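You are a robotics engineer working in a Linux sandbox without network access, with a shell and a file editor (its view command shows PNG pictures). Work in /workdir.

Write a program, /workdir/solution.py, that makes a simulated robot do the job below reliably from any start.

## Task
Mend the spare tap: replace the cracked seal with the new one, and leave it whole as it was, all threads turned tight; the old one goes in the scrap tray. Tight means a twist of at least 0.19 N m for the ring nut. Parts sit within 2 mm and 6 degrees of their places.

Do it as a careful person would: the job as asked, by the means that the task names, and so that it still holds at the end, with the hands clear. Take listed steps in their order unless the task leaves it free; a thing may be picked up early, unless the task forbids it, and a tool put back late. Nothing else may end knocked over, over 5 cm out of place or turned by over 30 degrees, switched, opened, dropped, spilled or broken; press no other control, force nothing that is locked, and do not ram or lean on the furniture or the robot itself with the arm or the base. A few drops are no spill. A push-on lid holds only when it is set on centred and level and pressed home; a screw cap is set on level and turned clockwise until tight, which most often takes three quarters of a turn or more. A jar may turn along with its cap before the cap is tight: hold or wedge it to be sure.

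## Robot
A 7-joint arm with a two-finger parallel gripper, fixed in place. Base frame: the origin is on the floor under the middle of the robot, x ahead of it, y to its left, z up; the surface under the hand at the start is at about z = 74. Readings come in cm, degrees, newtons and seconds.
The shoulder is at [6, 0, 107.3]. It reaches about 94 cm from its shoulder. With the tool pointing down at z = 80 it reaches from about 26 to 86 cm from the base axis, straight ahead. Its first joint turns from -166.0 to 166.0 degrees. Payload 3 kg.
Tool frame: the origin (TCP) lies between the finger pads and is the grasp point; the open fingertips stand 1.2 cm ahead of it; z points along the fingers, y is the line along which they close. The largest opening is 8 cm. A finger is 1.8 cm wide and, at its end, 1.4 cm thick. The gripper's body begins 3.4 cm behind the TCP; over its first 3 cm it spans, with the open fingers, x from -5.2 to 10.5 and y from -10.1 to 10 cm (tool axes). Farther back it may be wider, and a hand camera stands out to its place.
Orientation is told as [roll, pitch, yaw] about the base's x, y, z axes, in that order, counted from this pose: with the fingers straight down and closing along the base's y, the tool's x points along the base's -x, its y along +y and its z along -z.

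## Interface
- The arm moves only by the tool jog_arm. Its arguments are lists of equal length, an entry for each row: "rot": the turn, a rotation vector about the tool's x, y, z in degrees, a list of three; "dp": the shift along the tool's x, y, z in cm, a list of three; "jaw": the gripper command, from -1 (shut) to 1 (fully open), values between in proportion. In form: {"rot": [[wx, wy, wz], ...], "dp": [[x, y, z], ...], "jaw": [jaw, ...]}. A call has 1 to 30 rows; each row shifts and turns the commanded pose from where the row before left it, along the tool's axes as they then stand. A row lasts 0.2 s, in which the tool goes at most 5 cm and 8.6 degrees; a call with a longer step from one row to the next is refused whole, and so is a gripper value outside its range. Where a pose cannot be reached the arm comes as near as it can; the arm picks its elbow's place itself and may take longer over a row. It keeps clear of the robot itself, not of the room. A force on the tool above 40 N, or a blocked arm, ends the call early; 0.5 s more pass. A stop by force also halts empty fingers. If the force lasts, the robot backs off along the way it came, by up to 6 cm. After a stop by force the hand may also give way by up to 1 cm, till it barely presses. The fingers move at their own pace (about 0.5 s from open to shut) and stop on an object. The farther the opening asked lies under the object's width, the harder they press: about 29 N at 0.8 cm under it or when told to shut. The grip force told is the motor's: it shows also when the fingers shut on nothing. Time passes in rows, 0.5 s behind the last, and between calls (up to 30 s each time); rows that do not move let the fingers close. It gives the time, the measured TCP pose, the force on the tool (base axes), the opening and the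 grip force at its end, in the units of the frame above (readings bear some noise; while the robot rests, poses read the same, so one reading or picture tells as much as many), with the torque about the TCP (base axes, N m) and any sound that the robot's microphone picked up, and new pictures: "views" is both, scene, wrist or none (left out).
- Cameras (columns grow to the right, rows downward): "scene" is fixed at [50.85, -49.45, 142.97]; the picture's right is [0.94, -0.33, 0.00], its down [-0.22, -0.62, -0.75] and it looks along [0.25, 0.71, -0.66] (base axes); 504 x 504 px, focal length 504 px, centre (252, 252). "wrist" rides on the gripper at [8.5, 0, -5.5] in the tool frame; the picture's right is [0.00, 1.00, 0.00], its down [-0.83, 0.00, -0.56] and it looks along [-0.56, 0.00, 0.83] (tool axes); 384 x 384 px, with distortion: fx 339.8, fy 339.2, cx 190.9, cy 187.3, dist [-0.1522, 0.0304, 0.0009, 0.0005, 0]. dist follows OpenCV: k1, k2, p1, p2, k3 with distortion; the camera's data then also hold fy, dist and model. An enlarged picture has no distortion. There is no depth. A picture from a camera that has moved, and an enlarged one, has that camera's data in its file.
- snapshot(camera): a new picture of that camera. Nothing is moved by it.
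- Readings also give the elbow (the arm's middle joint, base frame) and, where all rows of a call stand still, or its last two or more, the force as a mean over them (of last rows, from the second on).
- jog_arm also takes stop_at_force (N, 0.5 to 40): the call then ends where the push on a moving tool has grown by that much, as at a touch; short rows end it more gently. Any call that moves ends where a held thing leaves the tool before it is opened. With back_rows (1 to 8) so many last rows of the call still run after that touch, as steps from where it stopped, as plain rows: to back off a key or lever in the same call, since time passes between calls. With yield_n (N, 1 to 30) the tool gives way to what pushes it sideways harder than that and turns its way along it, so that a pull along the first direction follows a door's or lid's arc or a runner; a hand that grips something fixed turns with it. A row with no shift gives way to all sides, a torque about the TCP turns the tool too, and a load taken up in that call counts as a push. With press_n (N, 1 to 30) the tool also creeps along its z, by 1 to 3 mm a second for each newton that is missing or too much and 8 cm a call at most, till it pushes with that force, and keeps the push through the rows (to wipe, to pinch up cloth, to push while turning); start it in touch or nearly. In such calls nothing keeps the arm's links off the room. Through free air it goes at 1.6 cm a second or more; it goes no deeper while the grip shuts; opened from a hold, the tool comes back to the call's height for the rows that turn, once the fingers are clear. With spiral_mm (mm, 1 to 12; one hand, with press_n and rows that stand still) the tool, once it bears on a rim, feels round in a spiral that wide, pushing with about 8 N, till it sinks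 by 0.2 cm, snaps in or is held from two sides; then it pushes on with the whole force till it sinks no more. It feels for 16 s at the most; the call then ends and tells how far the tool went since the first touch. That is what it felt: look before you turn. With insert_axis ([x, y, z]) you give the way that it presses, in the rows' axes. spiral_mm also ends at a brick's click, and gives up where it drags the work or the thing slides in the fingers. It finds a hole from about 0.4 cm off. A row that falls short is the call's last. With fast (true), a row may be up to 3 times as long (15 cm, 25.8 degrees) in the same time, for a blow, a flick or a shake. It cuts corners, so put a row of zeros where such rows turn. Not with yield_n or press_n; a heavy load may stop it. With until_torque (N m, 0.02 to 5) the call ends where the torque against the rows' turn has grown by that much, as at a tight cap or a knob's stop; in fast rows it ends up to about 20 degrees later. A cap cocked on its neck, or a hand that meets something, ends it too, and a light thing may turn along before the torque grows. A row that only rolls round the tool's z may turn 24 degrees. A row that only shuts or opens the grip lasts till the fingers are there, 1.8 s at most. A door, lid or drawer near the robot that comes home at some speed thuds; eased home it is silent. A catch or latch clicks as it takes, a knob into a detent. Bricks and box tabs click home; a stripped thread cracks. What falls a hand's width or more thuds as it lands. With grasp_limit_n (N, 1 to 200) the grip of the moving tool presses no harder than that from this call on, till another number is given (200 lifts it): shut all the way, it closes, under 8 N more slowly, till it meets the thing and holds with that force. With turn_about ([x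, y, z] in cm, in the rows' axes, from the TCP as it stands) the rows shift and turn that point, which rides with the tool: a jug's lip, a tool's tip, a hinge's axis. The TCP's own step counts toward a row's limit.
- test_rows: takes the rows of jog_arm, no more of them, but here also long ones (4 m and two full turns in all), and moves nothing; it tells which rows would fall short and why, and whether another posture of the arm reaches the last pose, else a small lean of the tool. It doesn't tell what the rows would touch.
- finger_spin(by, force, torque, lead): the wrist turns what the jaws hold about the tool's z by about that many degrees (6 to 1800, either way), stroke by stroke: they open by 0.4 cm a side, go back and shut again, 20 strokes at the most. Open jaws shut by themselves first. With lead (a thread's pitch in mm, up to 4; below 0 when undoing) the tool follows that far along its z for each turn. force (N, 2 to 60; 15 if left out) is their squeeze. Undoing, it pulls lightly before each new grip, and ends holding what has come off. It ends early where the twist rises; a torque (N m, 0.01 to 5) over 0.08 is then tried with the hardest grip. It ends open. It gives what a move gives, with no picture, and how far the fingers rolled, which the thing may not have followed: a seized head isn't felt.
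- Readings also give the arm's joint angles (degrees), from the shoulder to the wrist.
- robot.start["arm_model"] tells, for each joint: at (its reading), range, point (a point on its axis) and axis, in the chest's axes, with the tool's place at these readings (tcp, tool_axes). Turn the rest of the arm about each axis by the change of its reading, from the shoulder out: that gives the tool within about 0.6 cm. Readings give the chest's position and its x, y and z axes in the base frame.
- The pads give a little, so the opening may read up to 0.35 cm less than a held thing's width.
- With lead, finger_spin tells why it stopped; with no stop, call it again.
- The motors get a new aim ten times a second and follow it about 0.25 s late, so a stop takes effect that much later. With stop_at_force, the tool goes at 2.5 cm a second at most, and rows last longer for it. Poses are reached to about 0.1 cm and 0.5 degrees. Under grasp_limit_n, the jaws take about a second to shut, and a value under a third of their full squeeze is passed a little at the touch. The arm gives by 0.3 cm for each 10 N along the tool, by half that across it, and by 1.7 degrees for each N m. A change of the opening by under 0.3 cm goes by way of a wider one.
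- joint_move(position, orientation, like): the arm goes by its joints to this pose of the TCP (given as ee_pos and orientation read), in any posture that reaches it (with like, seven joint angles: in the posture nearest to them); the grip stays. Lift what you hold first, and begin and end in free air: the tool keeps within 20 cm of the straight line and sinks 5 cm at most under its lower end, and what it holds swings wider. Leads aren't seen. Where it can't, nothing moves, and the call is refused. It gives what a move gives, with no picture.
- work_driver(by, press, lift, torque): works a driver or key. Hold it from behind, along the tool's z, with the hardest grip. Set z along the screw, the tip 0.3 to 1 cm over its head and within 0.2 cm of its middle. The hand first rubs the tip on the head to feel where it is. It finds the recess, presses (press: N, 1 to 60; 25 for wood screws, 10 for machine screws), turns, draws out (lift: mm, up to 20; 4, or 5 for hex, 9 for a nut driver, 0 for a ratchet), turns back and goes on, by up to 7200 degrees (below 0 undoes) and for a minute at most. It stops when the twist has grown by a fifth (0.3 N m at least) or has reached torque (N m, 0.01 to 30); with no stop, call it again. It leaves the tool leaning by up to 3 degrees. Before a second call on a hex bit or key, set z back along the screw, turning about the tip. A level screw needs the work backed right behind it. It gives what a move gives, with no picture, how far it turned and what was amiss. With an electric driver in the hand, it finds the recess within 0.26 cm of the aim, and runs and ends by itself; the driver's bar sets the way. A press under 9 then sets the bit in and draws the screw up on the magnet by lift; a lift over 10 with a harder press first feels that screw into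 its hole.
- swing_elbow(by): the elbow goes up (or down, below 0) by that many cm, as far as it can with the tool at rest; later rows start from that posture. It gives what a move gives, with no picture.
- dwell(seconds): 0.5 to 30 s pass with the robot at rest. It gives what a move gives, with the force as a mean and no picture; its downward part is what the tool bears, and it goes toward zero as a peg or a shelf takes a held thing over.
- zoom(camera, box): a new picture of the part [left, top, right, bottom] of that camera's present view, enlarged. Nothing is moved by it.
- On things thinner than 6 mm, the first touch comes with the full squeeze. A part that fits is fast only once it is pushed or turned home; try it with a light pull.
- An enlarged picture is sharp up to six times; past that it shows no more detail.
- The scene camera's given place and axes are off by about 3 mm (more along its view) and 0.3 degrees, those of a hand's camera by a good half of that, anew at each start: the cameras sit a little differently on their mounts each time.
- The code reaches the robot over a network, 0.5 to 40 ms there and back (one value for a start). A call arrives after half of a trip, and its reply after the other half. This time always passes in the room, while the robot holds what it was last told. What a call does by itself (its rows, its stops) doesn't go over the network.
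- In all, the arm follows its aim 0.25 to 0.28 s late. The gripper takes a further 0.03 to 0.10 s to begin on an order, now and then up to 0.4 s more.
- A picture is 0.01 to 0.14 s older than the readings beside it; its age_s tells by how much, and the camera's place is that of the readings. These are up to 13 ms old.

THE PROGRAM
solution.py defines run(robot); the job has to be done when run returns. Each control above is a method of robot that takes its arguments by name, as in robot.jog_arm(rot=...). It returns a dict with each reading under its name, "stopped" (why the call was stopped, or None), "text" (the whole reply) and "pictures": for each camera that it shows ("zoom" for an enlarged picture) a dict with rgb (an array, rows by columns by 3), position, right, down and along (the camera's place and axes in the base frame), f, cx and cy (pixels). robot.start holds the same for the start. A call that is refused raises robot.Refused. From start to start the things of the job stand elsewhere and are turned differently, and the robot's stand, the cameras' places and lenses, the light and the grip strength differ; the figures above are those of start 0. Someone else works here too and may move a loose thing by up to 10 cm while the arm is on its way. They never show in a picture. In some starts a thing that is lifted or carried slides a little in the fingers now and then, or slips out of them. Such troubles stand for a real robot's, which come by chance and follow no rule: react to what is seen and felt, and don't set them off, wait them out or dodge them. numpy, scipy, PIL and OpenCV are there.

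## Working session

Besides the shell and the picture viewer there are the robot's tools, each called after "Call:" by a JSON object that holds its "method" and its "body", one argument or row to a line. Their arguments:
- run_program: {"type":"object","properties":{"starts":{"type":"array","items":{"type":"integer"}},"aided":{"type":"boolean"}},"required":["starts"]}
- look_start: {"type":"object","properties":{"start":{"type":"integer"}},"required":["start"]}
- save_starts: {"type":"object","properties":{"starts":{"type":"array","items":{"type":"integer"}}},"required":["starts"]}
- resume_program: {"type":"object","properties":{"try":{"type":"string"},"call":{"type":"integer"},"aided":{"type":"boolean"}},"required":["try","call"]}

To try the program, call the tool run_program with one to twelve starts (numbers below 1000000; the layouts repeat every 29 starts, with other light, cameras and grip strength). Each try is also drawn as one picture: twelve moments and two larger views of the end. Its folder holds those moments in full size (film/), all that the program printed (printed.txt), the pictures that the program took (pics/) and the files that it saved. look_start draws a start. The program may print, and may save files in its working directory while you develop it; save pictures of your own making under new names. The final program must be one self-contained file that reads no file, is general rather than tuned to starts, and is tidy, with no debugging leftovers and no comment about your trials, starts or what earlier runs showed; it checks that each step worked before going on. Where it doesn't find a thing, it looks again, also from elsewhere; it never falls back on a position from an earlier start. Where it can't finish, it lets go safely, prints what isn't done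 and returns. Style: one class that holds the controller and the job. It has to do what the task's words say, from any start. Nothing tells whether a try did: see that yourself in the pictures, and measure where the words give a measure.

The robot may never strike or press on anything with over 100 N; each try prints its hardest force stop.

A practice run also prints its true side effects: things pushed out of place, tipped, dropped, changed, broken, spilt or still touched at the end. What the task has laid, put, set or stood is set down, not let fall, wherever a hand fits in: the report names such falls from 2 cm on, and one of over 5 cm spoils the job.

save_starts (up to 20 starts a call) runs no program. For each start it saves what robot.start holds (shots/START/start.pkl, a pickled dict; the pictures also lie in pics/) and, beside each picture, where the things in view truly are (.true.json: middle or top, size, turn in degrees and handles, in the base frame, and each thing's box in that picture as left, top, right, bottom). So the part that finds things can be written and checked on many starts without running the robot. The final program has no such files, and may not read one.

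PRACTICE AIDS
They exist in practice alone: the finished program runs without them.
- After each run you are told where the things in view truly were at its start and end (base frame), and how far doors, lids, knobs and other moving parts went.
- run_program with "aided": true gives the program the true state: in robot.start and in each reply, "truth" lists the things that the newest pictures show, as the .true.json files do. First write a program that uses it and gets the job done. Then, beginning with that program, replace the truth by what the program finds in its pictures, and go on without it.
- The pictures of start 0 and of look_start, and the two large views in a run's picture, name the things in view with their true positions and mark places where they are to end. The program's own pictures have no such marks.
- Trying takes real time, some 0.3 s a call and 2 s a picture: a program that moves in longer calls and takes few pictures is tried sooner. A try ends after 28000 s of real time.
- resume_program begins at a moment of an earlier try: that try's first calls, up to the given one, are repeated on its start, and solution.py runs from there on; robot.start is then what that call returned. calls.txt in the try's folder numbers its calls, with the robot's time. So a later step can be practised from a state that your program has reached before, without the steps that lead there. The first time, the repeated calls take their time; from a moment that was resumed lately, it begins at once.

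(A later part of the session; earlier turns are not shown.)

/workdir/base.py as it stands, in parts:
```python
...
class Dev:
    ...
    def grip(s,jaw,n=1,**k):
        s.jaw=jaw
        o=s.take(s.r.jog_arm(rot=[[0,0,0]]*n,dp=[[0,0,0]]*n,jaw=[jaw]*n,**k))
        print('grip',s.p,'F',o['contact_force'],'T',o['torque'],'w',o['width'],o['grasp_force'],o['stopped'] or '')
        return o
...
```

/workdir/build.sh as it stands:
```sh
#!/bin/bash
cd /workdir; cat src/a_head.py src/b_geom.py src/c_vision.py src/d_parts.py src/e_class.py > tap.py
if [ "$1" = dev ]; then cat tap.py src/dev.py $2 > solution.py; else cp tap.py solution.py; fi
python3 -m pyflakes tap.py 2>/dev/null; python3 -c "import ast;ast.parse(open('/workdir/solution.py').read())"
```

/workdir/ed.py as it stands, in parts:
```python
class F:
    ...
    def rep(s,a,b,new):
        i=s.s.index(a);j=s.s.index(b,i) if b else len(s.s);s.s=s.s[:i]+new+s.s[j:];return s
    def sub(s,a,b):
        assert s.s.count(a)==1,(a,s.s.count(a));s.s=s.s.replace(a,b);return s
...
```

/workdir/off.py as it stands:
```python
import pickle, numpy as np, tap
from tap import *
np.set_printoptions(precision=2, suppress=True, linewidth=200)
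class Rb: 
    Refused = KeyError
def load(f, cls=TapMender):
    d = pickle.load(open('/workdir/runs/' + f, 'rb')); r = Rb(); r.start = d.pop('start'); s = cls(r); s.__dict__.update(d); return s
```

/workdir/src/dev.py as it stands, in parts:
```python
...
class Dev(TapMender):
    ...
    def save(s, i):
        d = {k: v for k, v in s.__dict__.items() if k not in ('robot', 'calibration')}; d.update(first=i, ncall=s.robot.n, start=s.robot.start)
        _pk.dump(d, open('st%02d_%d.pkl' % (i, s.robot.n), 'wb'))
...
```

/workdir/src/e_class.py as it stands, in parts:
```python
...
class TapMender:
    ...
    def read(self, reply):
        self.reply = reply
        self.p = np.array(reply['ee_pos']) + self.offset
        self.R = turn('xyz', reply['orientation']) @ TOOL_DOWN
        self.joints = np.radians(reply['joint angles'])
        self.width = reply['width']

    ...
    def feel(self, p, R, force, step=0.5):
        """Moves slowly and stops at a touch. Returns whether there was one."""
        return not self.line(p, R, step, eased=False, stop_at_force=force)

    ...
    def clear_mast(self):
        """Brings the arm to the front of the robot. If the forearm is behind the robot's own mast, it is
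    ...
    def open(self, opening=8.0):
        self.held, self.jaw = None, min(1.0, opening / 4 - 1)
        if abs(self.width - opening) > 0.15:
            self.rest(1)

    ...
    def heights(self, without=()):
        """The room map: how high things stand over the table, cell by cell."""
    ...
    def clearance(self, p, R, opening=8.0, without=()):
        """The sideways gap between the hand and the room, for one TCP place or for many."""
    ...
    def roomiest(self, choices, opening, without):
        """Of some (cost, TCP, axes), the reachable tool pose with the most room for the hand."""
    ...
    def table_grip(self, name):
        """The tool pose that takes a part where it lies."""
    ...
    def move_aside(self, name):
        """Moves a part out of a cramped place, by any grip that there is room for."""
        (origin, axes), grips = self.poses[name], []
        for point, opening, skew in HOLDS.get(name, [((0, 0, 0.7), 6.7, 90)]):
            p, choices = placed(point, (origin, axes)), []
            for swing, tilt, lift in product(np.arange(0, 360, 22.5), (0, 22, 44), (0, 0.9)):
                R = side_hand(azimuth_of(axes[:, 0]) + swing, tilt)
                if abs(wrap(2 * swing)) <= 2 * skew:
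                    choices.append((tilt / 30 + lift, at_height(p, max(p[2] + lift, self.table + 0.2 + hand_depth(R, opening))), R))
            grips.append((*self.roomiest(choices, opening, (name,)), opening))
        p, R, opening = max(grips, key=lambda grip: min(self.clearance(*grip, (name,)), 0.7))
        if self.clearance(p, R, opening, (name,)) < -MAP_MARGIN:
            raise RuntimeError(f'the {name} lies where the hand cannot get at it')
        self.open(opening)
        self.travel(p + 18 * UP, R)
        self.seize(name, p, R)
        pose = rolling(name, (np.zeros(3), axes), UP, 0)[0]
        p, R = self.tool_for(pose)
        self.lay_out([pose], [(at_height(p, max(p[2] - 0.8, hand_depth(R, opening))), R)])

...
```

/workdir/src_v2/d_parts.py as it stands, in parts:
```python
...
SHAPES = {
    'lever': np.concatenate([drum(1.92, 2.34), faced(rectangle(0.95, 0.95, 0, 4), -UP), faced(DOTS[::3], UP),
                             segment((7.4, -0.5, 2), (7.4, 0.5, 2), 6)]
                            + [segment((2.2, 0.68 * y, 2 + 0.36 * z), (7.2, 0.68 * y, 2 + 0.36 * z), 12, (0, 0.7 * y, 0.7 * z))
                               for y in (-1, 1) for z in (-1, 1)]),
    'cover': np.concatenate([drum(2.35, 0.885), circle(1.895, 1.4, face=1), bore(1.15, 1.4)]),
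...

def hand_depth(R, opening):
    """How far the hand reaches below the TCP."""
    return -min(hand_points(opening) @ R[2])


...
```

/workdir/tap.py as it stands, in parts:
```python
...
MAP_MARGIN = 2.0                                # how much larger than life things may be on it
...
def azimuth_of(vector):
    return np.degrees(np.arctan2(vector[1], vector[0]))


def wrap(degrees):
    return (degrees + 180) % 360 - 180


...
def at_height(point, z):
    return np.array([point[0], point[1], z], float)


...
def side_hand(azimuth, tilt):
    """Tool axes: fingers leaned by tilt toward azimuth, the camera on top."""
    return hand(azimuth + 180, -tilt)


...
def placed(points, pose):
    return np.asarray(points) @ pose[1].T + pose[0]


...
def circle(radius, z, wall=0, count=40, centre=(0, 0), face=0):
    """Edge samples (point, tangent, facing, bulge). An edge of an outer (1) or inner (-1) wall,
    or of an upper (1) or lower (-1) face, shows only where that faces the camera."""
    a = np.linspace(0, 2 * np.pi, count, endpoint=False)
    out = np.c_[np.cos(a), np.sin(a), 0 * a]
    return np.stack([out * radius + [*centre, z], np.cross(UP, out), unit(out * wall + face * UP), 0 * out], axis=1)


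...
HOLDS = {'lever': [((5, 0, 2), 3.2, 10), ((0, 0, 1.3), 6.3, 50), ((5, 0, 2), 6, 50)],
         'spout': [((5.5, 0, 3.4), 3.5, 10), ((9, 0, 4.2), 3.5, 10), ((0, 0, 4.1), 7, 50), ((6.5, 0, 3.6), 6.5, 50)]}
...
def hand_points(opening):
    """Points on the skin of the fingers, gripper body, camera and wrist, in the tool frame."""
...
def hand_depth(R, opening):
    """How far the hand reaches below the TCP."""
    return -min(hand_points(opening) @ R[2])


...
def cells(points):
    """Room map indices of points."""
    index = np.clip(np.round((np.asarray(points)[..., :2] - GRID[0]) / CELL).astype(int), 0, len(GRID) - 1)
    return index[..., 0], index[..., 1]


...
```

```bash
cd /workdir && for d in $(ls -d runs/040_*); do echo $d; cut -c1-170 $d/log.txt | grep -v ' fit o'; done
```

```text
runs/040_start156
   0.0   swing REFUSED [ 60. -25.   0. 120.   0.  80.   0.] 
   0.0   swing REFUSED [ 57. -36.  60. 106.  33.  96.  98.] 
   3.9   swing REFUSED [ 48. -31.  40.  43.  23. 150.  65.] 
  12.6  clear_mast [ 27.81  37.84 124.38] [57, -25, 2, 120, 1, 80, -1] 
  55.0  calibrate mount [ 0.06 -0.    0.12 -0.22 -0.08 -0.06] table 73.98 offset [ 0.1  -0.01 -0.01] body [16.86 66.12 73.98] az 166.1 TRUE [16.8, 66.2, 82.2] yaw -104.0 
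  55.0  plan_room [([16.4, 66.0, 79.4], -60), ([41.7, 59.9, 76.9], -45), ([28.4, 50.9, 75.7], -45)] [8.4s]
  65.2  clear_hand  
runs/040_start260
   3.5  clear_mast [ 27.8   37.84 124.43] [58, -25, 2, 120, 1, 80, 0] 
  46.3  calibrate mount [ 0.13 -0.17 -0.05  0.11  0.1   0.04] table 73.99 offset [ 0.11  0.02 -0.  ] body [23.72 66.77 73.99] az -154.2 TRUE [23.6, 66.7, 82.2] yaw -64.0 
  46.3  plan_room [([23.3, 66.6, 79.4], -60), ([42.7, 55.9, 76.9], -45), ([46.4, 71.8, 75.7], -15)] [7.7s]
  55.7  clear_hand  
runs/040_start268
   0.0   swing REFUSED [ 60. -25.   0. 120.   0.  80.   0.] 
   0.0   swing REFUSED [ 55. -41.  57. 106.  35. 100.  95.] 
   3.9   swing REFUSED [ 47. -34.  38.  44.  23. 150.  63.] 
  12.4  clear_mast [ 27.8   37.8  124.47] [57, -25, 2, 120, 1, 80, -1] 
  57.8  calibrate mount [-0.19  0.05  0.08 -0.07 -0.17  0.27] table 74.00 offset [-0.11 -0.02  0.  ] body [ 8.93 69.92 74.  ] az 170.2 TRUE [9.0, 69.9, 82.2] yaw -100.0 t
  57.8  plan_room [([8.5, 69.7, 79.4], -60), ([27.7, 62.9, 76.9], -45), ([14.2, 49.2, 75.7], -60)] [6.9s]
  66.6  clear_hand  
runs/040_start297
   3.6  clear_mast [ 27.83  37.79 124.41] [58, -25, 2, 120, 1, 80, 0] 
  46.4  calibrate mount [ 0.04  0.21 -0.53  0.06 -0.12  0.01] table 74.00 offset [ 0.06 -0.1  -0.02] body [ 9.08 69.81 74.  ] az 170.2 TRUE [9.0, 69.9, 82.2] yaw -100.0 t
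  46.4  plan_room [([8.7, 69.6, 79.4], -60), ([28.7, 60.9, 76.9], -45), ([14.9, 49.1, 75.7], -60)] [7.0s]
  55.2  clear_hand  
runs/040_start36
   0.0   swing REFUSED [ 60. -25.   0. 120.   0.  80.   0.] 
   0.0   swing REFUSED [ 59. -38.  54. 104.  31. 101.  98.] 
   3.8   swing REFUSED [ 49. -33.  35.  44.  21. 150.  64.] 
  12.3  clear_mast [ 27.81  37.74 124.43] [58, -25, 2, 120, 1, 80, -1] 
  55.0  calibrate mount [-0.09 -0.    0.05  0.04 -0.09  0.03] table 73.98 offset [-0.07  0.03 -0.01] body [ 8.95 69.99 73.98] az 170.2 TRUE [9.0, 69.9, 82.2] yaw -100.0 t
  55.0  plan_room [([8.5, 69.8, 79.3], -60), ([28.7, 61.9, 76.9], -45), ([14.5, 49.5, 75.7], -60)] [8.3s]
  65.0  clear_hand  
runs/040_start500
   2.9  clear_mast [ 27.85  37.8  124.38] [58, -25, 1, 120, 1, 80, -1] 
  47.0  calibrate mount [ 0.02 -0.04 -0.14  0.03 -0.04 -0.15] table 74.02 offset [-0.08  0.06 -0.01] body [ 8.94 69.99 74.02] az 170.3 TRUE [9.0, 69.9, 82.2] yaw -100.0 t
  47.0  plan_room [([8.5, 69.8, 79.4], -60), ([28.7, 61.9, 76.9], -45), ([14.7, 49.6, 75.7], -60)] [7.1s]
  55.6  clear_hand  
```

```bash
cd /workdir
cat > chk.py <<'E'
import sys,glob,re
for d in sorted(glob.glob(f'runs/{sys.argv[1]}_*'), key=lambda d:int(d.split('start')[1])):
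    print(d, '|', open(d+'/printed.txt').read().strip().replace('\n',' / ')[:400])
E
./build.sh dev
```

```text
(no output)
```

Call:
{"method": "run_program", "body": {
  "starts": [41,42,43,44,45,46,47,48,49,50,51,52],
  "aided": true
}}

```text
start 41: the program ran to its end; ended at 606 s after 385 calls; force stops 0; side effects: none; picture: runs/041_start41/film.png
truly, at the start (base frame, cm): tap body middle [70.2, 22.4, 82.2], turned -51.0 degrees; new seal middle [51.5, -0.4, 74.5], turned -95.0 degrees; tap spout middle [65.4, 18.5, 82.7], turned -51.0 degrees; glide ring middle [70.2, 22.4, 85.0], turned -51.0 degrees; cover ring middle [70.2, 22.4, 87.9], turned -51.0 degrees; tap lever middle [68.0, 20.7, 90.0], turned -51.0 degrees; ring nut middle [70.2, 22.4, 86.4], turned -51.0 degrees; cracked seal middle [70.2, 22.4, 79.0], turned -51.0 degrees; scrap top [70.2, -4.2, 74.4], turned -36.0 degrees
truly, at the end (base frame, cm): tap body middle [70.2, 22.4, 82.2], turned -51.0 degrees; new seal middle [70.3, 22.4, 79.0], turned -75.0 degrees; tap spout middle [65.4, 18.6, 82.7], turned -52.0 degrees; glide ring middle [70.3, 22.4, 85.0], turned -53.0 degrees; cover ring middle [70.2, 22.4, 87.9], turned -51.0 degrees; tap lever middle [68.0, 20.7, 90.0], turned -51.0 degrees; ring nut middle [70.2, 22.4, 86.4], turned -150.0 degrees; cracked seal middle [69.8, -3.7, 74.9], turned -59.0 degrees; scrap top [70.2, -4.2, 74.4], turned -36.0 degrees; leaflet middle [95.8, 8.7, 87.3], turned -83.0 degrees; scrap tray middle [70.2, -4.2, 75.2], turned -36.0 degrees
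The tap is whole again with its new seal, and the old seal lies in the tray.

start 42: the program ran to its end; ended at 609 s after 372 calls; force stops 0; side effects: none; picture: runs/041_start42/film.png
truly, at the start (base frame, cm): tap body middle [71.4, 12.5, 82.2], turned -97.0 degrees; new seal middle [50.0, -1.2, 74.5], turned -116.0 degrees; tap spout middle [65.3, 13.2, 82.7], turned -97.0 degrees; glide ring middle [71.4, 12.5, 85.0], turned -97.0 degrees; cover ring middle [71.4, 12.5, 87.9], turned -97.0 degrees; tap lever middle [68.7, 12.8, 90.0], turned -97.0 degrees; ring nut middle [71.4, 12.5, 86.4], turned -97.0 degrees; cracked seal middle [71.4, 12.5, 79.0], turned -97.0 degrees; scrap top [68.2, -9.2, 74.4], turned -118.0 degrees
truly, at the end (base frame, cm): tap body middle [71.4, 12.5, 82.2], turned -97.0 degrees; new seal middle [71.5, 12.5, 79.0], turned -106.0 degrees; tap spout middle [65.3, 13.2, 82.7], turned -98.0 degrees; glide ring middle [71.5, 12.4, 85.0], turned -99.0 degrees; cover ring middle [71.4, 12.4, 87.9], turned -77.0 degrees; tap lever middle [68.7, 12.9, 90.0], turned -97.0 degrees; ring nut middle [71.4, 12.5, 86.4], turned -101.0 degrees; cracked seal middle [67.9, -8.7, 74.9], turned -100.0 degrees; scrap top [68.3, -9.2, 74.4], turned -118.0 degrees; leaflet middle [95.8, 4.6, 87.3], turned -100.0 degrees; scrap tray middle [68.3, -9.2, 75.2], turned -118.0 degrees
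The tap is whole again with its new seal, and the old seal lies in the tray.

start 43: the program ran to its end; ended at 605 s after 367 calls; force stops 0; side effects: none; picture: runs/041_start43/film.png
truly, at the start (base frame, cm): tap body middle [59.8, 30.8, 82.2], turned -48.0 degrees; new seal middle [49.1, 10.1, 74.5], turned 102.0 degrees; tap spout middle [55.1, 26.6, 82.7], turned -48.0 degrees; glide ring middle [59.7, 30.7, 85.0], turned -48.0 degrees; cover ring middle [59.8, 30.8, 87.9], turned -48.0 degrees; tap lever middle [57.7, 28.9, 90.0], turned -48.0 degrees; ring nut middle [59.8, 30.8, 86.4], turned -48.0 degrees; cracked seal middle [59.8, 30.8, 79.0], turned -48.0 degrees; scrap top [62.5, 1.7, 74.4], turned -72.0 degrees; soap bottle middle [55.0, -29.0, 79.4], turned -90.0 degrees; scrap tray middle [62.5, 1.7, 75.2], turned -72.0 degrees; pump collar middle [46.0, -32.0, 75.4], turned -90.0 degrees
truly, at the end (base frame, cm): tap body middle [59.8, 30.8, 82.2], turned -48.0 degrees; new seal middle [59.8, 30.8, 79.0], turned 12.0 degrees; tap spout middle [55.1, 26.7, 82.7], turned -49.0 degrees; glide ring middle [59.8, 30.8, 85.0], turned -50.0 degrees; cover ring middle [59.8, 30.8, 87.9], turned -69.0 degrees; tap lever middle [57.7, 28.9, 90.0], turned -48.0 degrees; ring nut middle [59.8, 30.8, 86.4], turned -48.0 degrees; cracked seal middle [61.8, 2.1, 74.9], turned -32.0 degrees; scrap top [62.5, 1.7, 74.4], turned -72.0 degrees; leaflet middle [82.7, 7.4, 87.3], turned -93.0 degrees; scrap tray middle [62.5, 1.7, 75.2], turned -72.0 degrees
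The tap is whole again with its new seal, and the old seal lies in the tray.

start 44: the program ran to its end; ended at 790 s after 477 calls; force stops 0; side effects: none; picture: runs/041_start44/film.png
truly, at the start (base frame, cm): tap body middle [56.5, 54.7, 82.2], turned -56.0 degrees; new seal middle [52.5, 30.8, 74.5], turned 140.0 degrees; tap spout middle [51.4, 51.2, 82.7], turned -56.0 degrees; glide ring middle [56.4, 54.6, 85.0], turned -56.0 degrees; cover ring middle [56.5, 54.7, 87.9], turned -56.0 degrees; tap lever middle [54.2, 53.1, 90.0], turned -56.0 degrees; ring nut middle [56.5, 54.7, 86.4], turned -56.0 degrees; cracked seal middle [56.5, 54.7, 79.0], turned -56.0 degrees; scrap top [64.7, 36.2, 74.4], turned -89.0 degrees; soap bottle middle [50.0, 11.0, 79.4], turned -90.0 degrees; pump collar middle [41.0, 8.0, 75.4], turned -90.0 degrees; pump barrel middle [64.0, -0.5, 81.4], turned -90.0 degrees; sponge fin middle [57.2, -0.5, 79.9], turned -90.0 degrees; pump spring middle [58.0, 4.7, 76.7], turned -90.0 degrees; pump piston middle [64.0, 4.7, 77.5], turned -90.0 degrees
truly, at the end (base frame, cm): tap body middle [56.4, 54.6, 82.2], turned -55.0 degrees; new seal middle [56.4, 54.6, 79.0], turned 149.0 degrees; tap spout middle [51.3, 51.3, 82.7], turned -57.0 degrees; glide ring middle [56.5, 54.6, 85.0], turned -56.0 degrees; cover ring middle [56.5, 54.6, 87.9], turned -75.0 degrees; tap lever middle [54.2, 53.0, 90.0], turned -55.0 degrees; ring nut middle [56.4, 54.6, 86.4], turned -118.0 degrees; cracked seal middle [63.9, 36.4, 74.9], turned -71.0 degrees; scrap top [64.7, 36.2, 74.4], turned -89.0 degrees; scrap tray middle [64.7, 36.2, 75.2], turned -89.0 degrees; leaflet middle [90.4, 50.8, 87.3],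 turned -88.0 degrees
Trying to put back the lever: the hand met something on its way down to the lever
Trying to put back the lever: the hand met something on its way down to the lever
The tap is whole again with its new seal, and the old seal lies in the tray.

start 45: the program ran to its end; ended at 615 s after 374 calls; force stops 0; side effects: none; picture: runs/041_start45/film.png
truly, at the start (base frame, cm): tap body middle [62.5, 17.0, 82.2], turned -140.0 degrees; new seal middle [56.8, 1.8, 74.5], turned 100.0 degrees; tap spout middle [58.5, 21.8, 82.7], turned -140.0 degrees; glide ring middle [62.4, 17.1, 85.0], turned -140.0 degrees; cover ring middle [62.5, 17.0, 87.9], turned -140.0 degrees; tap lever middle [60.7, 19.2, 90.0], turned -140.0 degrees; ring nut middle [62.5, 17.0, 86.4], turned -140.0 degrees; cracked seal middle [62.5, 17.0, 79.0], turned -140.0 degrees; scrap top [67.8, -9.9, 74.4], turned -90.0 degrees
truly, at the end (base frame, cm): tap body middle [62.5, 17.0, 82.2], turned -140.0 degrees; new seal middle [62.5, 17.0, 79.0], turned -33.0 degrees; tap spout middle [58.6, 21.8, 82.7], turned -141.0 degrees; glide ring middle [62.5, 16.9, 85.0], turned -142.0 degrees; cover ring middle [62.5, 17.1, 87.9], turned -140.0 degrees; tap lever middle [60.7, 19.2, 90.0], turned -140.0 degrees; ring nut middle [62.5, 17.0, 86.4], turned 156.0 degrees; cracked seal middle [67.3, -9.2, 74.9], turned -151.0 degrees; scrap top [67.8, -9.9, 74.4], turned -90.0 degrees; leaflet middle [93.0, 18.6, 87.3], turned -106.0 degrees; scrap tray middle [67.8, -9.9, 75.2], turned -90.0 degrees
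The tap is whole again with its new seal, and the old seal lies in the tray.

start 46: the program ran to its end; ended at 642 s after 396 calls; force stops 0; side effects: none; picture: runs/041_start46/film.png
truly, at the start (base frame, cm): tap body middle [76.2, 13.5, 82.2], turned -76.0 degrees; new seal middle [54.6, 12.1, 74.5], turned 113.0 degrees; tap spout middle [70.2, 12.0, 82.7], turned -76.0 degrees; glide ring middle [76.1, 13.5, 85.0], turned -76.0 degrees; cover ring middle [76.2, 13.5, 87.9], turned -76.0 degrees; tap lever middle [73.5, 12.8, 90.0], turned -76.0 degrees; ring nut middle [76.2, 13.5, 86.4], turned -76.0 degrees; cracked seal middle [76.2, 13.5, 79.0], turned -76.0 degrees; scrap top [70.8, -8.0, 74.4], turned -74.0 degrees
truly, at the end (base frame, cm): tap body middle [76.2, 13.5, 82.2], turned -76.0 degrees; new seal middle [76.2, 13.4, 79.0], turned 15.0 degrees; tap spout middle [70.2, 12.0, 82.7], turned -76.0 degrees; glide ring middle [76.2, 13.5, 85.0], turned -76.0 degrees; cover ring middle [76.2, 13.5, 87.9], turned -95.0 degrees; tap lever middle [73.5, 12.8, 90.0], turned -76.0 degrees; ring nut middle [76.2, 13.5, 86.4], turned -130.0 degrees; cracked seal middle [70.4, -7.5, 74.9], turned -91.0 degrees; scrap top [70.8, -8.0, 74.4], turned -74.0 degrees; leaflet middle [100.0, 14.6, 87.3], turned -94.0 degrees; scrap tray middle [70.8, -8.0, 75.2], turned -74.0 degrees
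Trying to fit the new seal: the fingers shut to 0.0 cm instead of on the new seal
The tap is whole again with its new seal, and the old seal lies in the tray.

start 47: the program ran to its end; ended at 759 s after 482 calls; force stops 0; side effects: none; picture: runs/041_start47/film.png
truly, at the start (base frame, cm): tap body middle [68.8, 23.8, 82.2], turned -146.0 degrees; new seal middle [62.0, 9.4, 74.5], turned -102.0 degrees; tap spout middle [65.3, 29.0, 82.7], turned -146.0 degrees; glide ring middle [68.7, 23.9, 85.0], turned -146.0 degrees; cover ring middle [68.8, 23.8, 87.9], turned -146.0 degrees; tap lever middle [67.2, 26.1, 90.0], turned -146.0 degrees; ring nut middle [68.8, 23.8, 86.4], turned -146.0 degrees; cracked seal middle [68.8, 23.8, 79.0], turned -146.0 degrees; scrap top [77.6, 3.9, 74.4], turned -102.0 degrees; soap bottle middle [65.0, -24.0, 79.4], turned -90.0 degrees; scrap tray middle [77.6, 3.9, 75.2], turned -102.0 degrees
truly, at the end (base frame, cm): tap body middle [68.8, 23.8, 82.2], turned -146.0 degrees; new seal middle [68.8, 23.7, 79.0], turned 166.0 degrees; tap spout middle [65.4, 28.9, 82.7], turned -147.0 degrees; glide ring middle [68.8, 23.7, 85.0], turned -146.0 degrees; cover ring middle [68.8, 23.7, 87.9], turned -166.0 degrees; tap lever middle [67.2, 26.1, 90.0], turned -146.0 degrees; ring nut middle [68.8, 23.8, 86.4], turned -63.0 degrees; cracked seal middle [77.5, 4.3, 74.9], turned -146.0 degrees; scrap top [77.7, 3.9, 74.4], turned -102.0 degrees; scrap tray middle [77.7, 3.9, 75.2], turned -102.0 degrees; leaflet middle [101.2, 11.4, 87.3], turned -77.0 degrees
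Trying to take off the cover: the cover left the fingers
Trying to take off the cover: the cover left the fingers
Trying to put back the nut: the fingers shut to 0.0 cm instead of on the nut
The tap is whole again with its new seal, and the old seal lies in the tray.

start 48: the program ran to its end; ended at 644 s after 402 calls; force stops 0; side effects: none; picture: runs/041_start48/film.png
truly, at the start (base frame, cm): tap body middle [72.3, 11.6, 82.2], turned -101.0 degrees; new seal middle [57.8, -0.6, 74.5], turned -98.0 degrees; tap spout middle [66.2, 12.8, 82.7], turned -101.0 degrees; glide ring middle [72.3, 11.6, 85.0], turned -101.0 degrees; cover ring middle [72.3, 11.6, 87.9], turned -101.0 degrees; tap lever middle [69.6, 12.1, 90.0], turned -101.0 degrees; ring nut middle [72.3, 11.6, 86.4], turned -101.0 degrees; cracked seal middle [72.3, 11.6, 79.0], turned -101.0 degrees; scrap top [54.6, 11.6, 74.4], turned 173.0 degrees; scrap tray middle [54.6, 11.6, 75.2], turned 173.0 degrees
truly, at the end (base frame, cm): tap body middle [72.3, 11.6, 82.2], turned -101.0 degrees; new seal middle [72.4, 11.5, 79.0], turned 140.0 degrees; tap spout middle [66.3, 12.8, 82.7], turned -102.0 degrees; glide ring middle [72.4, 11.5, 85.0], turned -102.0 degrees; cover ring middle [72.3, 11.5, 87.9], turned -101.0 degrees; tap lever middle [69.6, 12.1, 90.0], turned -101.0 degrees; ring nut middle [72.3, 11.6, 86.4], turned 137.0 degrees; cracked seal middle [54.0, 12.0, 74.9], turned -81.0 degrees; scrap top [54.6, 11.6, 74.4], turned 173.0 degrees; leaflet middle [96.4, 7.4, 87.3], turned -90.0 degrees; scrap tray middle [54.6, 11.6, 75.2], turned 173.0 degrees
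The tap is whole again with its new seal, and the old seal lies in the tray.

start 49: the program ran to its end; ended at 656 s after 414 calls; force stops 0; side effects: none; picture: runs/041_start49/film.png
truly, at the start (base frame, cm): tap body middle [65.6, 18.9, 82.2], turned -86.0 degrees; new seal middle [59.5, -15.7, 74.5], turned -16.0 degrees; tap spout middle [59.4, 18.5, 82.7], turned -86.0 degrees; glide ring middle [65.5, 18.9, 85.0], turned -86.0 degrees; cover ring middle [65.6, 18.9, 87.9], turned -86.0 degrees; tap lever middle [62.8, 18.7, 90.0], turned -86.0 degrees; ring nut middle [65.6, 18.9, 86.4], turned -86.0 degrees; cracked seal middle [65.6, 18.9, 79.0], turned -86.0 degrees; scrap top [66.3, -2.0, 74.4], turned 83.0 degrees
truly, at the end (base frame, cm): tap body middle [65.6, 18.9, 82.2], turned -86.0 degrees; new seal middle [65.6, 18.8, 79.0], turned 2.0 degrees; tap spout middle [59.5, 18.4, 82.7], turned -86.0 degrees; glide ring middle [65.7, 18.8, 85.0], turned -85.0 degrees; cover ring middle [65.6, 18.9, 87.9], turned -86.0 degrees; tap lever middle [62.8, 18.7, 90.0], turned -86.0 degrees; ring nut middle [65.6, 18.9, 86.4], turned -149.0 degrees; cracked seal middle [65.7, -1.6, 74.9], turned -89.0 degrees; scrap top [66.3, -2.0, 74.4], turned 84.0 degrees; scrap tray middle [66.3, -2.0, 75.2], turned 84.0 degrees; leaflet middle [94.7, 16.5, 87.3], turned -88.0 degrees
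Trying to put back the nut: the fingers shut to 0.0 cm instead of on the nut
The tap is whole again with its new seal, and the old seal lies in the tray.

start 50: the program ran to its end; ended at 588 s after 375 calls; force stops 0; side effects: none; picture: runs/041_start50/film.png
truly, at the start (base frame, cm): tap body middle [77.6, -2.5, 82.2], turned -89.0 degrees; new seal middle [65.7, 7.3, 74.5], turned 8.0 degrees; tap spout middle [71.4, -2.7, 82.7], turned -89.0 degrees; glide ring middle [77.6, -2.5, 85.0], turned -89.0 degrees; cover ring middle [77.6, -2.5, 87.9], turned -89.0 degrees; tap lever middle [74.9, -2.6, 90.0], turned -89.0 degrees; ring nut middle [77.6, -2.5, 86.4], turned -89.0 degrees; cracked seal middle [77.6, -2.5, 79.0], turned -89.0 degrees; scrap top [63.1, -27.5, 74.4], turned 135.0 degrees; scrap tray middle [63.1, -27.5, 75.2], turned 135.0 degrees; soap bottle middle [65.0, -44.0, 79.4], turned -90.0 degrees; pump collar middle [56.0, -47.0, 75.4], turned -90.0 degrees
truly, at the end (base frame, cm): tap body middle [77.6, -2.5, 82.2], turned -89.0 degrees; new seal middle [77.6, -2.6, 79.0], turned 1.0 degrees; tap spout middle [71.5, -2.6, 82.7], turned -89.0 degrees; glide ring middle [77.7, -2.5, 85.0], turned -89.0 degrees; cover ring middle [77.7, -2.5, 87.9], turned -88.0 degrees; tap lever middle [74.8, -2.6, 90.0], turned -89.0 degrees; ring nut middle [77.6, -2.5, 86.4], turned -140.0 degrees; cracked seal middle [62.8, -26.7, 74.9], turned -108.0 degrees; scrap top [63.1, -27.5, 74.4], turned 135.0 degrees; leaflet middle [97.5, 2.2, 87.3], turned -95.0 degrees; scrap tray middle [63.1, -27.5, 75.2], turned 135.0 degrees
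The tap is whole again with its new seal, and the old seal lies in the tray.

start 51: the program ran to its end; ended at 678 s after 429 calls; force stops 0; side effects: none; picture: runs/041_start51/film.png
truly, at the start (base frame, cm): tap body middle [69.6, 19.4, 82.2], turned -89.0 degrees; new seal middle [57.7, -12.9, 74.5], turned -78.0 degrees; tap spout middle [63.4, 19.3, 82.7], turned -89.0 degrees; glide ring middle [69.5, 19.4, 85.0], turned -89.0 degrees; cover ring middle [69.6, 19.4, 87.9], turned -89.0 degrees; tap lever middle [66.8, 19.3, 90.0], turned -89.0 degrees; ring nut middle [69.6, 19.4, 86.4], turned -89.0 degrees; cracked seal middle [69.6, 19.4, 79.0], turned -89.0 degrees; scrap top [67.6, -0.7, 74.4], turned -5.0 degrees; soap bottle middle [60.0, -34.0, 79.4], turned -90.0 degrees; pump collar middle [51.0, -37.0, 75.4], turned -90.0 degrees
truly, at the end (base frame, cm): tap body middle [69.6, 19.3, 82.2], turned -90.0 degrees; new seal middle [69.6, 19.3, 79.0], turned -52.0 degrees; tap spout middle [63.5, 19.3, 82.7], turned -90.0 degrees; glide ring middle [69.6, 19.3, 85.0], turned -90.0 degrees; cover ring middle [69.5, 19.3, 87.9], turned -85.0 degrees; tap lever middle [66.8, 19.3, 90.0], turned -90.0 degrees; ring nut middle [69.6, 19.3, 86.4], turned 144.0 degrees; cracked seal middle [67.4, -0.1, 74.9], turned -93.0 degrees; scrap top [67.6, -0.7, 74.4], turned -5.0 degrees; leaflet middle [94.6, 14.4, 87.3], turned -88.0 degrees; scrap tray middle [67.6, -0.7, 75.2], turned -5.0 degrees
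Trying to take off the cover: the cover left the fingers
The tap is whole again with its new seal, and the old seal lies in the tray.

start 52: the program ran to its end; ended at 606 s after 387 calls; force stops 0; side effects: none; picture: runs/041_start52/film.png
truly, at the start (base frame, cm): tap body middle [38.8, 57.0, 82.2], turned -63.0 degrees; new seal middle [56.6, 32.9, 74.5], turned 91.0 degrees; tap spout middle [33.3, 54.1, 82.7], turned -63.0 degrees; glide ring middle [38.7, 57.0, 85.0], turned -63.0 degrees; cover ring middle [38.8, 57.0, 87.9], turned -63.0 degrees; tap lever middle [36.3, 55.7, 90.0], turned -63.0 degrees; ring nut middle [38.8, 57.0, 86.4], turned -63.0 degrees; cracked seal middle [38.8, 57.0, 79.0], turned -63.0 degrees; scrap top [60.2, 51.1, 74.4], turned -62.0 degrees; pump collar middle [62.2, 17.0, 75.4], turned -45.0 degrees; soap bottle middle [66.5, 25.5, 79.4], turned -45.0 degrees; pump head middle [69.0, 10.4, 75.1], turned -45.0 degrees; neck seal middle [73.5, 17.0, 74.4], turned -45.0 degrees
truly, at the end (base frame, cm): tap body middle [38.8, 57.0, 82.2], turned -63.0 degrees; new seal middle [38.8, 57.0, 79.0], turned 86.0 degrees; tap spout middle [33.3, 54.2, 82.7], turned -63.0 degrees; glide ring middle [38.9, 57.0, 85.0], turned -64.0 degrees; cover ring middle [38.7, 56.9, 87.9], turned -63.0 degrees; tap lever middle [36.3, 55.7, 90.0], turned -63.0 degrees; ring nut middle [38.8, 57.0, 86.4], turned -50.0 degrees; cracked seal middle [59.4, 50.9, 74.9], turned -62.0 degrees; scrap top [60.2, 51.1, 74.4], turned -62.0 degrees; scrap tray middle [60.2, 51.1, 75.2], turned -62.0 degrees; leaflet middle [66.3, 75.5, 87.3], turned -48.0 degrees
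The tap is whole again with its new seal, and the old seal lies in the tray.
```

```bash
cd /workdir; t=$(grep 'put_on cover =====' runs/041_start44/log.txt | awk '{print $1}'); awk -v a=$t '$1>=a' runs/041_start44/log.txt | grep -v ' fit o' | sed -E 's/  +/ /g' | cut -c1-190; echo; grep -B4 -A12 'cover left' runs/041_start47/log.txt | grep -v ' fit o' | sed -E 's/  +/ /g' | cut -c1-190 | head -40
```

```text
 599.1 inspect_tap [56.57 54.59 74. ] az -145.0 TRUE [56.4, 54.6, 82.2] yaw -55.0 tilt 0 [74.0, 90.4] 
 599.1 seen_on_tap cover True [56.63 54.6 87.19] az -145.0 dz -0.01 TRUE [56.5, 54.6, 87.9] yaw -75.0 tilt 0 [87.2, 88.6] 
 599.1 put_on cover ===== 
 605.2 confirm lever False [64.61 22.75 74. ] az -105.0 TRUE [56.5, 21.0, 75.4] yaw -29.0 tilt 0 [74.0, 76.8] 
 611.2 new_things v61 [[56.5, 21.0, 74.0], [90.8, 5.5, 74.0]] 
 617.9 match lever [62, 63] 0.57/0 0.34/180 0.26/90 0.24/90 o054
 617.9 examine lever [56.55 20.96 74. ] True [57.35 23.49 74. ] az -120.0 lean 0 TRUE [55.9, 21.1, 75.4] yaw -30.0 tilt 0 [74.0, 76.8] [7.2s]
 617.9 hunt lever [57.35 23.49 74. ] az -120.0 TRUE [55.9, 21.1, 75.4] yaw -30.0 tilt 0 [74.0, 76.8] [7.7s]
 644.4 STOP [54.87 19.13 76.61] [-0.2, 0.2, 0.5] [0.0, 0.0, -0.01] 3.18 stopped in row 9: the force on the tool changed by as much as was aske
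 644.4 !! seize RuntimeError('the hand met something on its way down to the lever')
 644.4 !! move_aside RuntimeError('the hand met something on its way down to the lever')
 644.4 !! put_on RuntimeError('the hand met something on its way down to the lever')
 649.2 clear_hand 
 652.9 inspect_tap [56.57 54.59 74. ] az -144.9 TRUE [56.4, 54.6, 82.2] yaw -55.0 tilt 0 [74.0, 90.4] 
 674.8 STOP [54.85 19.37 76.27] [0.2, -0.2, -0.1] [-0.01, -0.02, 0.02] 3.19 stopped in row 10: the force on the tool changed by as much as was ask
 674.8 !! seize RuntimeError('the hand met something on its way down to the lever')
 674.8 !! move_aside RuntimeError('the hand met something on its way down to the lever')
 674.8 !! put_on RuntimeError('the hand met something on its way down to the lever')
 679.7 clear_hand 
 684.7 inspect_tap [56.56 54.62 74. ] az -145.0 TRUE [56.4, 54.6, 82.2] yaw -55.0 tilt 0 [74.0, 90.4] 
 704.0 STOP [54.95 19.18 76.15] [0.7, -0.2, -0.4] [0.03, 0.04, 0.01] 3.18 stopped in row 9: the force on the tool changed by as much as was aske
 709.1 seize lever w 1.57 tcp [54.89 19.16 75.98] F [-0.1, 0.4, 0.6] q [29, 47, 0, 97, -22, 77, -18] 
 722.0 STOP [64.26 18.38 75.98] [0.3, -0.6, 0.3] [-0.03, -0.01, -0.01] 1.57 stopped in row 14: the force on the tool changed by as much as was ask
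 725.9 lay_out [65.67 20.89 78.83] [3.3s]
 725.9 move_aside lever [11.4s]
 733.0 new_things v68 [[60.3, 10.0, 74.0], [65.8, 19.7, 74.0], [70.5, -7.4, 74.0], [72.2, 1.8, 74.0], [77.9, 43.7, 74.0], [98.8, 14.2, 74.0]] 
 741.9 match lever [69, 70] 0.56/0 0.31/180 0.24/90 0.22/90 o060
 741.9 examine lever [65.8 19.65 74. ] True [66.35 22.03 74. ] az -119.9 lean 0 TRUE [64.9, 19.6, 75.4] yaw -30.0 tilt 0 [74.0, 76.8] [7.0s]
 741.9 hunt lever [66.35 22.03 74. ] az -119.9 TRUE [64.9, 19.6, 75.4] yaw -30.0 tilt 0 [74.0, 76.8] [7.3s]
 755.6 confirm lever True [66.37 21.99 74. ] az -120.0 TRUE [64.9, 19.6, 75.4] yaw -30.0 tilt 0 [74.0, 76.8] 
 762.5 grasp lever err [ 0. 0.01 -0.03] F [-0.3, -0.5, 0.5] [ 0. -0. 1.57] pitch 0.3 w 3.90 q [20, 44, 0, 104, -1, 33, -40] clear 3.5 
 770.0 measure_hold lever {} [ 0. -0.02 1.56] pitch 0.3 w 3.90 -> [56.41 54.78 92.42] TRUE [54.0, 53.2, 93.8] yaw -55.0 tilt 0 [92.4, 95.2] 
 776.2 lower_onto_tap [56.59 54.58 89.24] F [1.5, 4.2, 0.7] q [46, 45, 2, 75, -2, 60, 13] 
 778.4 STOP [56.6 54.59 90.37] [0.4, 0.5, 0.0] [-0.02, -0.02, -0.04] 3.9 stopped in row 8: the force on the tool changed by as much as was aske
 780.9 give_way True [56.6 54.59 90.37] F [0.64, 0.3, -0.07] 
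 782.4 STOP [56.6 54.59 90.37] [0.1, 0.0, 0.8] [-0.02, 0.01, 0.0] 3.9 stopped in row 5: the force on the tool changed by as much as was aske
 783.5 give_way False [56.6 54.59 90.37] F [-0.46, 0.44, 0.17] 
 783.5 press_home [56.6 54.57 88.8 ] F [0.4, -0.1, 1.1] 
 786.4 release lever [56.6 54.57 88.8 ] 
 787.5 inspect_tap [56.56 54.62 74. ] az -145.1 TRUE [56.4, 54.6, 82.2] yaw -55.0 tilt 0 [74.0, 90.4] 
 787.5 seen_on_tap lever True [56.63 54.62 88.8 ] az -145.1 dz 0.00 TRUE [54.2, 53.0, 90.0] yaw -55.0 tilt 4 [88.3, 91.7] 
 787.5 put_on lever ===== 
 789.9 clear_hand 

 95.5 seen_on_tap cover True [68.91 23.85 87.24] az 124.3 dz 0.04 TRUE [68.8, 23.8, 87.9] yaw -146.0 tilt 0 [87.2, 88.6] 
 101.8 grasp cover err [-0.03 -0. 0.01] F [-0.1, 0.2, 0.9] [-0.02 -0. 1.41] pitch 0.3 w 4.58 q [20, 34, 1, 98, -1, 48, -44] clear 13.7 
 104.3 parking_place ('[56.9 -4.15 74. ] az 65.6', 'clear 8.5') 
 110.5 STOP [57.04 -4.19 95.64] [0.6, 0.3, 0.3] [0.0, 0.03, -0.01] 0.28 stopped in row 14: the held thing left the tool; the commanded pose is
 110.5 !! take_off RuntimeError('the cover left the fingers')
 112.4 clear_hand 
 117.6 inspect_tap [68.86 23.82 74. ] az 124.3 TRUE [68.8, 23.8, 82.2] yaw -146.0 tilt 0 [74.0, 90.4] 
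 121.9 new_things v25 [[57.4, -2.6, 74.0], [87.7, -7.1, 74.0], [83.4, 17.0, 74.0], [98.8, -14.5, 74.0]] 
 128.3 match cover [26, 27] 0.54/0 0.46/180 0.21/90 o012
 128.3 examine cover [57.38 -2.62 74. ] True [57.78 -2.16 74. ] az 0.0 lean 0 TRUE [57.7, -2.2, 74.7] yaw -151.0 tilt 0 [74.0, 75.4] [5.2s]
 128.3 hunt cover [57.78 -2.16 74. ] az 0.0 TRUE [57.7, -2.2, 74.7] yaw -151.0 tilt 0 [74.0, 75.4] [5.5s]
 138.3 confirm cover True [57.75 -2.15 74. ] az 0.0 TRUE [57.7, -2.2, 74.7] yaw -151.0 tilt 0 [74.0, 75.4] 
 144.6 grasp cover err [-0.01 0.01 -0.01] F [-0.7, -0.4, 0.2] [-0. -0. 1.39] pitch -0.1 w 4.58 q [-4, 31, 1, 131, -1, 18, -44] clear 6.0 
 144.6 parking_place ('[54.86 19.82 74. ] az 42.7', 'clear 3.7') 
 150.8 STOP [55.63 12.96 95.32] [0.3, 0.9, -0.1] [-0.01, -0.02, -0.01] 0.69 stopped in row 8: the held thing left the tool; the commanded pose is 
 150.8 !! take_off RuntimeError('the cover left the fingers')
 152.8 clear_hand 
 156.6 inspect_tap [68.87 23.82 74. ] az 124.4 TRUE [68.8, 23.8, 82.2] yaw -146.0 tilt 0 [74.0, 90.4] 
 160.8 new_things v31 [[57.0, 0.8, 74.0], [74.4, 46.6, 74.0], [83.0, 19.5, 74.0]] 
 167.2 match cover [32, 33] 0.53/0 0.47/180 0.20/90 o017
 167.2 examine cover [57. 0.75 74. ] True [57.35 0.87 74. ] az 0.0 lean 0 TRUE [57.2, 0.8, 74.7] yaw -146.0 tilt 0 [74.0, 75.4] [5.1s]
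 167.2 hunt cover [57.35 0.87 74. ] az 0.0 TRUE [57.2, 0.8, 74.7] yaw -146.0 tilt 0 [74.0, 75.4] [5.4s]
 177.1 confirm cover True [57.34 0.85 74. ] az 0.0 TRUE [57.2, 0.8, 74.7] yaw -146.0 tilt 0 [74.0, 75.4] 
 183.2 grasp cover err [-0.05 -0.05 -0. ] F [0.6, -0.5, -0.8] [-0.07 0. 1.4 ] pitch 0.3 w 4.60 q [6, 31, -4, 132, 5, 17, -48] clear 4.3 
 183.2 parking_place ('[54.87 19.82 74. ] az 25.9', 'clear 3.9') 
```

```bash
cd /workdir && ls runs/041_start44/*.png runs/041_start44/st11* runs/041_start44/film; python3 - <<'E'
from off import *
import glob
from PIL import Image
fs=sorted(glob.glob('runs/041_start44/st11*'))
s=load(fs[1][5:]); print(s.poses['lever'][0])
name='lever'
p,R=s.table_grip(name); print('normal', s.clearance(p,R,s.opening(name),(name,)))
(origin, axes), grips = s.poses[name], []
for point, opening, skew in HOLDS[name]:
    p, choices = placed(point, (origin, axes)), []
    for swing, tilt, lift in product(np.arange(0, 360, 22.5), (0, 22, 44), (0, 0.9)):
        R = side_hand(azimuth_of(axes[:, 0]) + swing, tilt)
        if abs(wrap(2 * swing)) <= 2 * skew:
            choices.append((tilt / 30 + lift, at_height(p, max(p[2] + lift, s.table + 0.2 + hand_depth(R, opening))), R))
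    g=s.roomiest(choices, opening, (name,)); print(point, g[0], g[1][:,2], g[1][:,0], s.clearance(*g,opening,(name,)))
    grips.append(g)
h=s.heights(); im=np.stack([np.clip(h*12,0,255), s.bare*90,(h>0)*120],-1).astype(np.uint8)
im[cells(placed(hand_points(3.2),grips[0]))]=255
im[cells(circle(2.8,0)[:,0]+[50,11,0])]=(255,255,0)
im=im[260:420,160:340][::-1,::-1]
a=cv2.resize(im,None,fx=4,fy=4,interpolation=0)
v=[cv2.resize(pickle.load(open(f'runs/041_start44/v{k:03d}.pkl','rb'))['rgb'],(640,640)) for k in (61,)]
Image.fromarray(np.hstack([a]+v)).save('tmp/a.png')
E
```

```text
runs/041_start44/film.png
runs/041_start44/map016.png
runs/041_start44/map018.png
runs/041_start44/map022.png
runs/041_start44/map026.png
runs/041_start44/map031.png
runs/041_start44/st11_373.pkl
runs/041_start44/st11_396.pkl
runs/041_start44/st11_411.pkl
runs/041_start44/st11_477.pkl

runs/041_start44/film:
00_0s.png
01_29s.png
02_59s.png
03_95s.png
04_137s.png
05_203s.png
06_253s.png
07_354s.png
08_490s.png
09_638s.png
10_708s.png
11_790s.png
[57.35 23.49 74.  ]
normal -1.0
(5, 0, 2) [54.84 19.17 76.  ] [-0.35 -0.6  -0.72] [-0.36 -0.62  0.69] 2.1969
(0, 0, 1.3) [57.35 23.49 75.4 ] [ 0.  0. -1.] [ 0.26 -0.97  0.  ] 3.5
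(5, 0, 2) [54.84 19.17 76.  ] [-0.35 -0.6  -0.72] [-0.36 -0.62  0.69] 2.1969
```

View /workdir/tmp/a.png

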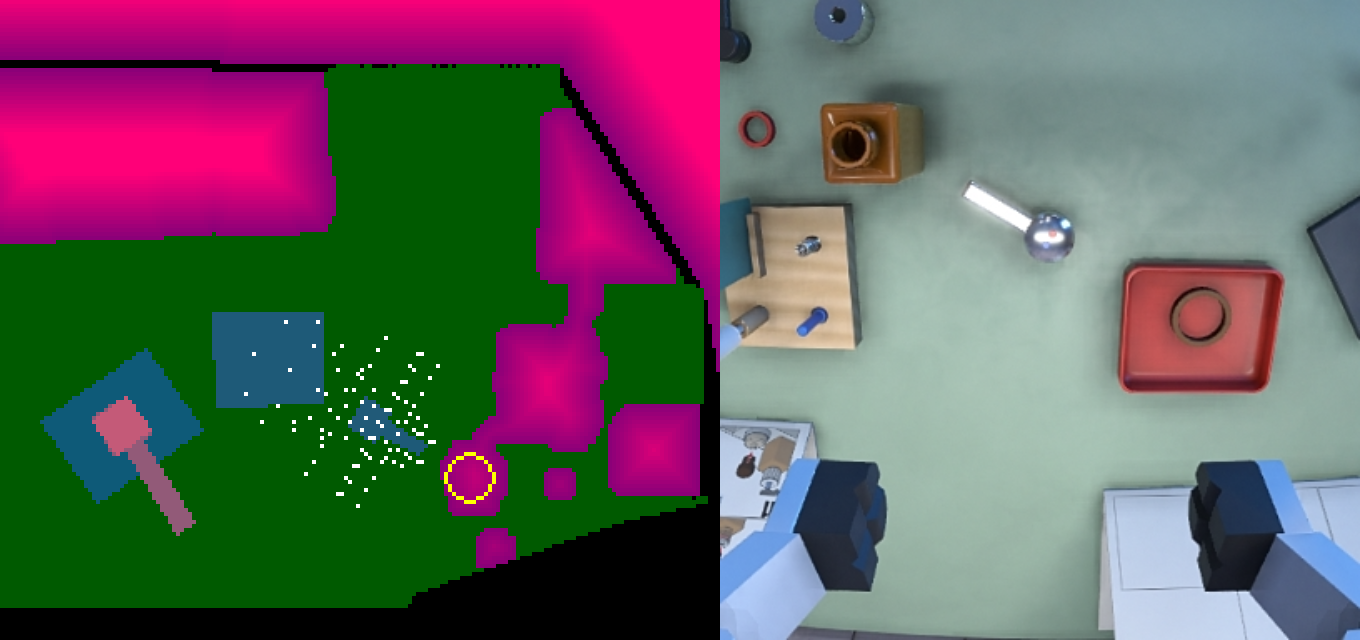

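```bash
cd /workdir && cat > tmp/e.py <<'E'
from ed import F
f = F('e_class.py')
f.rep('''        (origin, axes), grips = self.poses[name], []
        for point, opening, skew in HOLDS''', '''        if self.clearance(p, R, opening, (name,)) < -MAP_MARGIN''', '''        (origin, axes), grips = self.poses[name], []
        outline = placed(SHAPES[name][:, 0], (origin, axes))
        for point, opening, skew in HOLDS.get(name, [((0, 0, 0.7), 6.7, 90)]):
            centre, choices = placed(point, (origin, axes)), []
            for swing, tilt, lift in product(np.arange(0, 360, 22.5), (0, 22, 44), (0, 0.9)):
                R = side_hand(azimuth_of(axes[:, 0]) + swing, tilt)
                p = at_height(centre, max(centre[2] + lift, self.table + 0.2 + hand_depth(R, opening)))
                if abs(wrap(2 * swing)) <= 2 * skew and not (tilt and inside_hand((outline - p) @ R)):
                    choices.append((tilt / 30 + lift, p, R))
            grips.append((*self.roomiest(choices, opening, (name,)), opening))
        p, R, opening = max(grips, key=lambda grip: min(self.clearance(*grip, (name,)), 0.7) - grip[1][2, 2])
''')
f.save()
f = F('d_parts.py')
f.sub('''def hand_depth(R, opening):''', '''def inside_hand(points):
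    """Whether any of some points of the tool frame lie in the gripper's body or in what is mounted on it."""
    x, y, z = np.transpose(points)
    return np.any((z < -3) & (abs(x) < 2.2) | (z < -4.2) & (abs(y) < 2.2) & (x > -5.7))


def hand_depth(R, opening):''').save()
E
PYTHONPATH=.:$PYTHONPATH python3 tmp/e.py; ./build.sh dev; sed -n '/def move_aside/,/def turn_over/p' src/e_class.py
```

```text
    def move_aside(self, name):
        """Moves a part out of a cramped place, by any grip that there is room for."""
        (origin, axes), grips = self.poses[name], []
        outline = placed(SHAPES[name][:, 0], (origin, axes))
        for point, opening, skew in HOLDS.get(name, [((0, 0, 0.7), 6.7, 90)]):
            centre, choices = placed(point, (origin, axes)), []
            for swing, tilt, lift in product(np.arange(0, 360, 22.5), (0, 22, 44), (0, 0.9)):
                R = side_hand(azimuth_of(axes[:, 0]) + swing, tilt)
                p = at_height(centre, max(centre[2] + lift, self.table + 0.2 + hand_depth(R, opening)))
                if abs(wrap(2 * swing)) <= 2 * skew and not (tilt and inside_hand((outline - p) @ R)):
                    choices.append((tilt / 30 + lift, p, R))
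            grips.append((*self.roomiest(choices, opening, (name,)), opening))
        p, R, opening = max(grips, key=lambda grip: min(self.clearance(*grip, (name,)), 0.7) - grip[1][2, 2])
        if self.clearance(p, R, opening, (name,)) < -MAP_MARGIN:
            raise RuntimeError(f'the {name} lies where the hand cannot get at it')
        self.open(opening)
        self.travel(p + 18 * UP, R)
        self.seize(name, p, R)
        pose = rolling(name, (np.zeros(3), axes), UP, 0)[0]
        p, R = self.tool_for(pose)
        self.lay_out([pose], [(at_height(p, max(p[2] - 0.8, hand_depth(R, opening))), R)])

    def turn_over(self, name):
```

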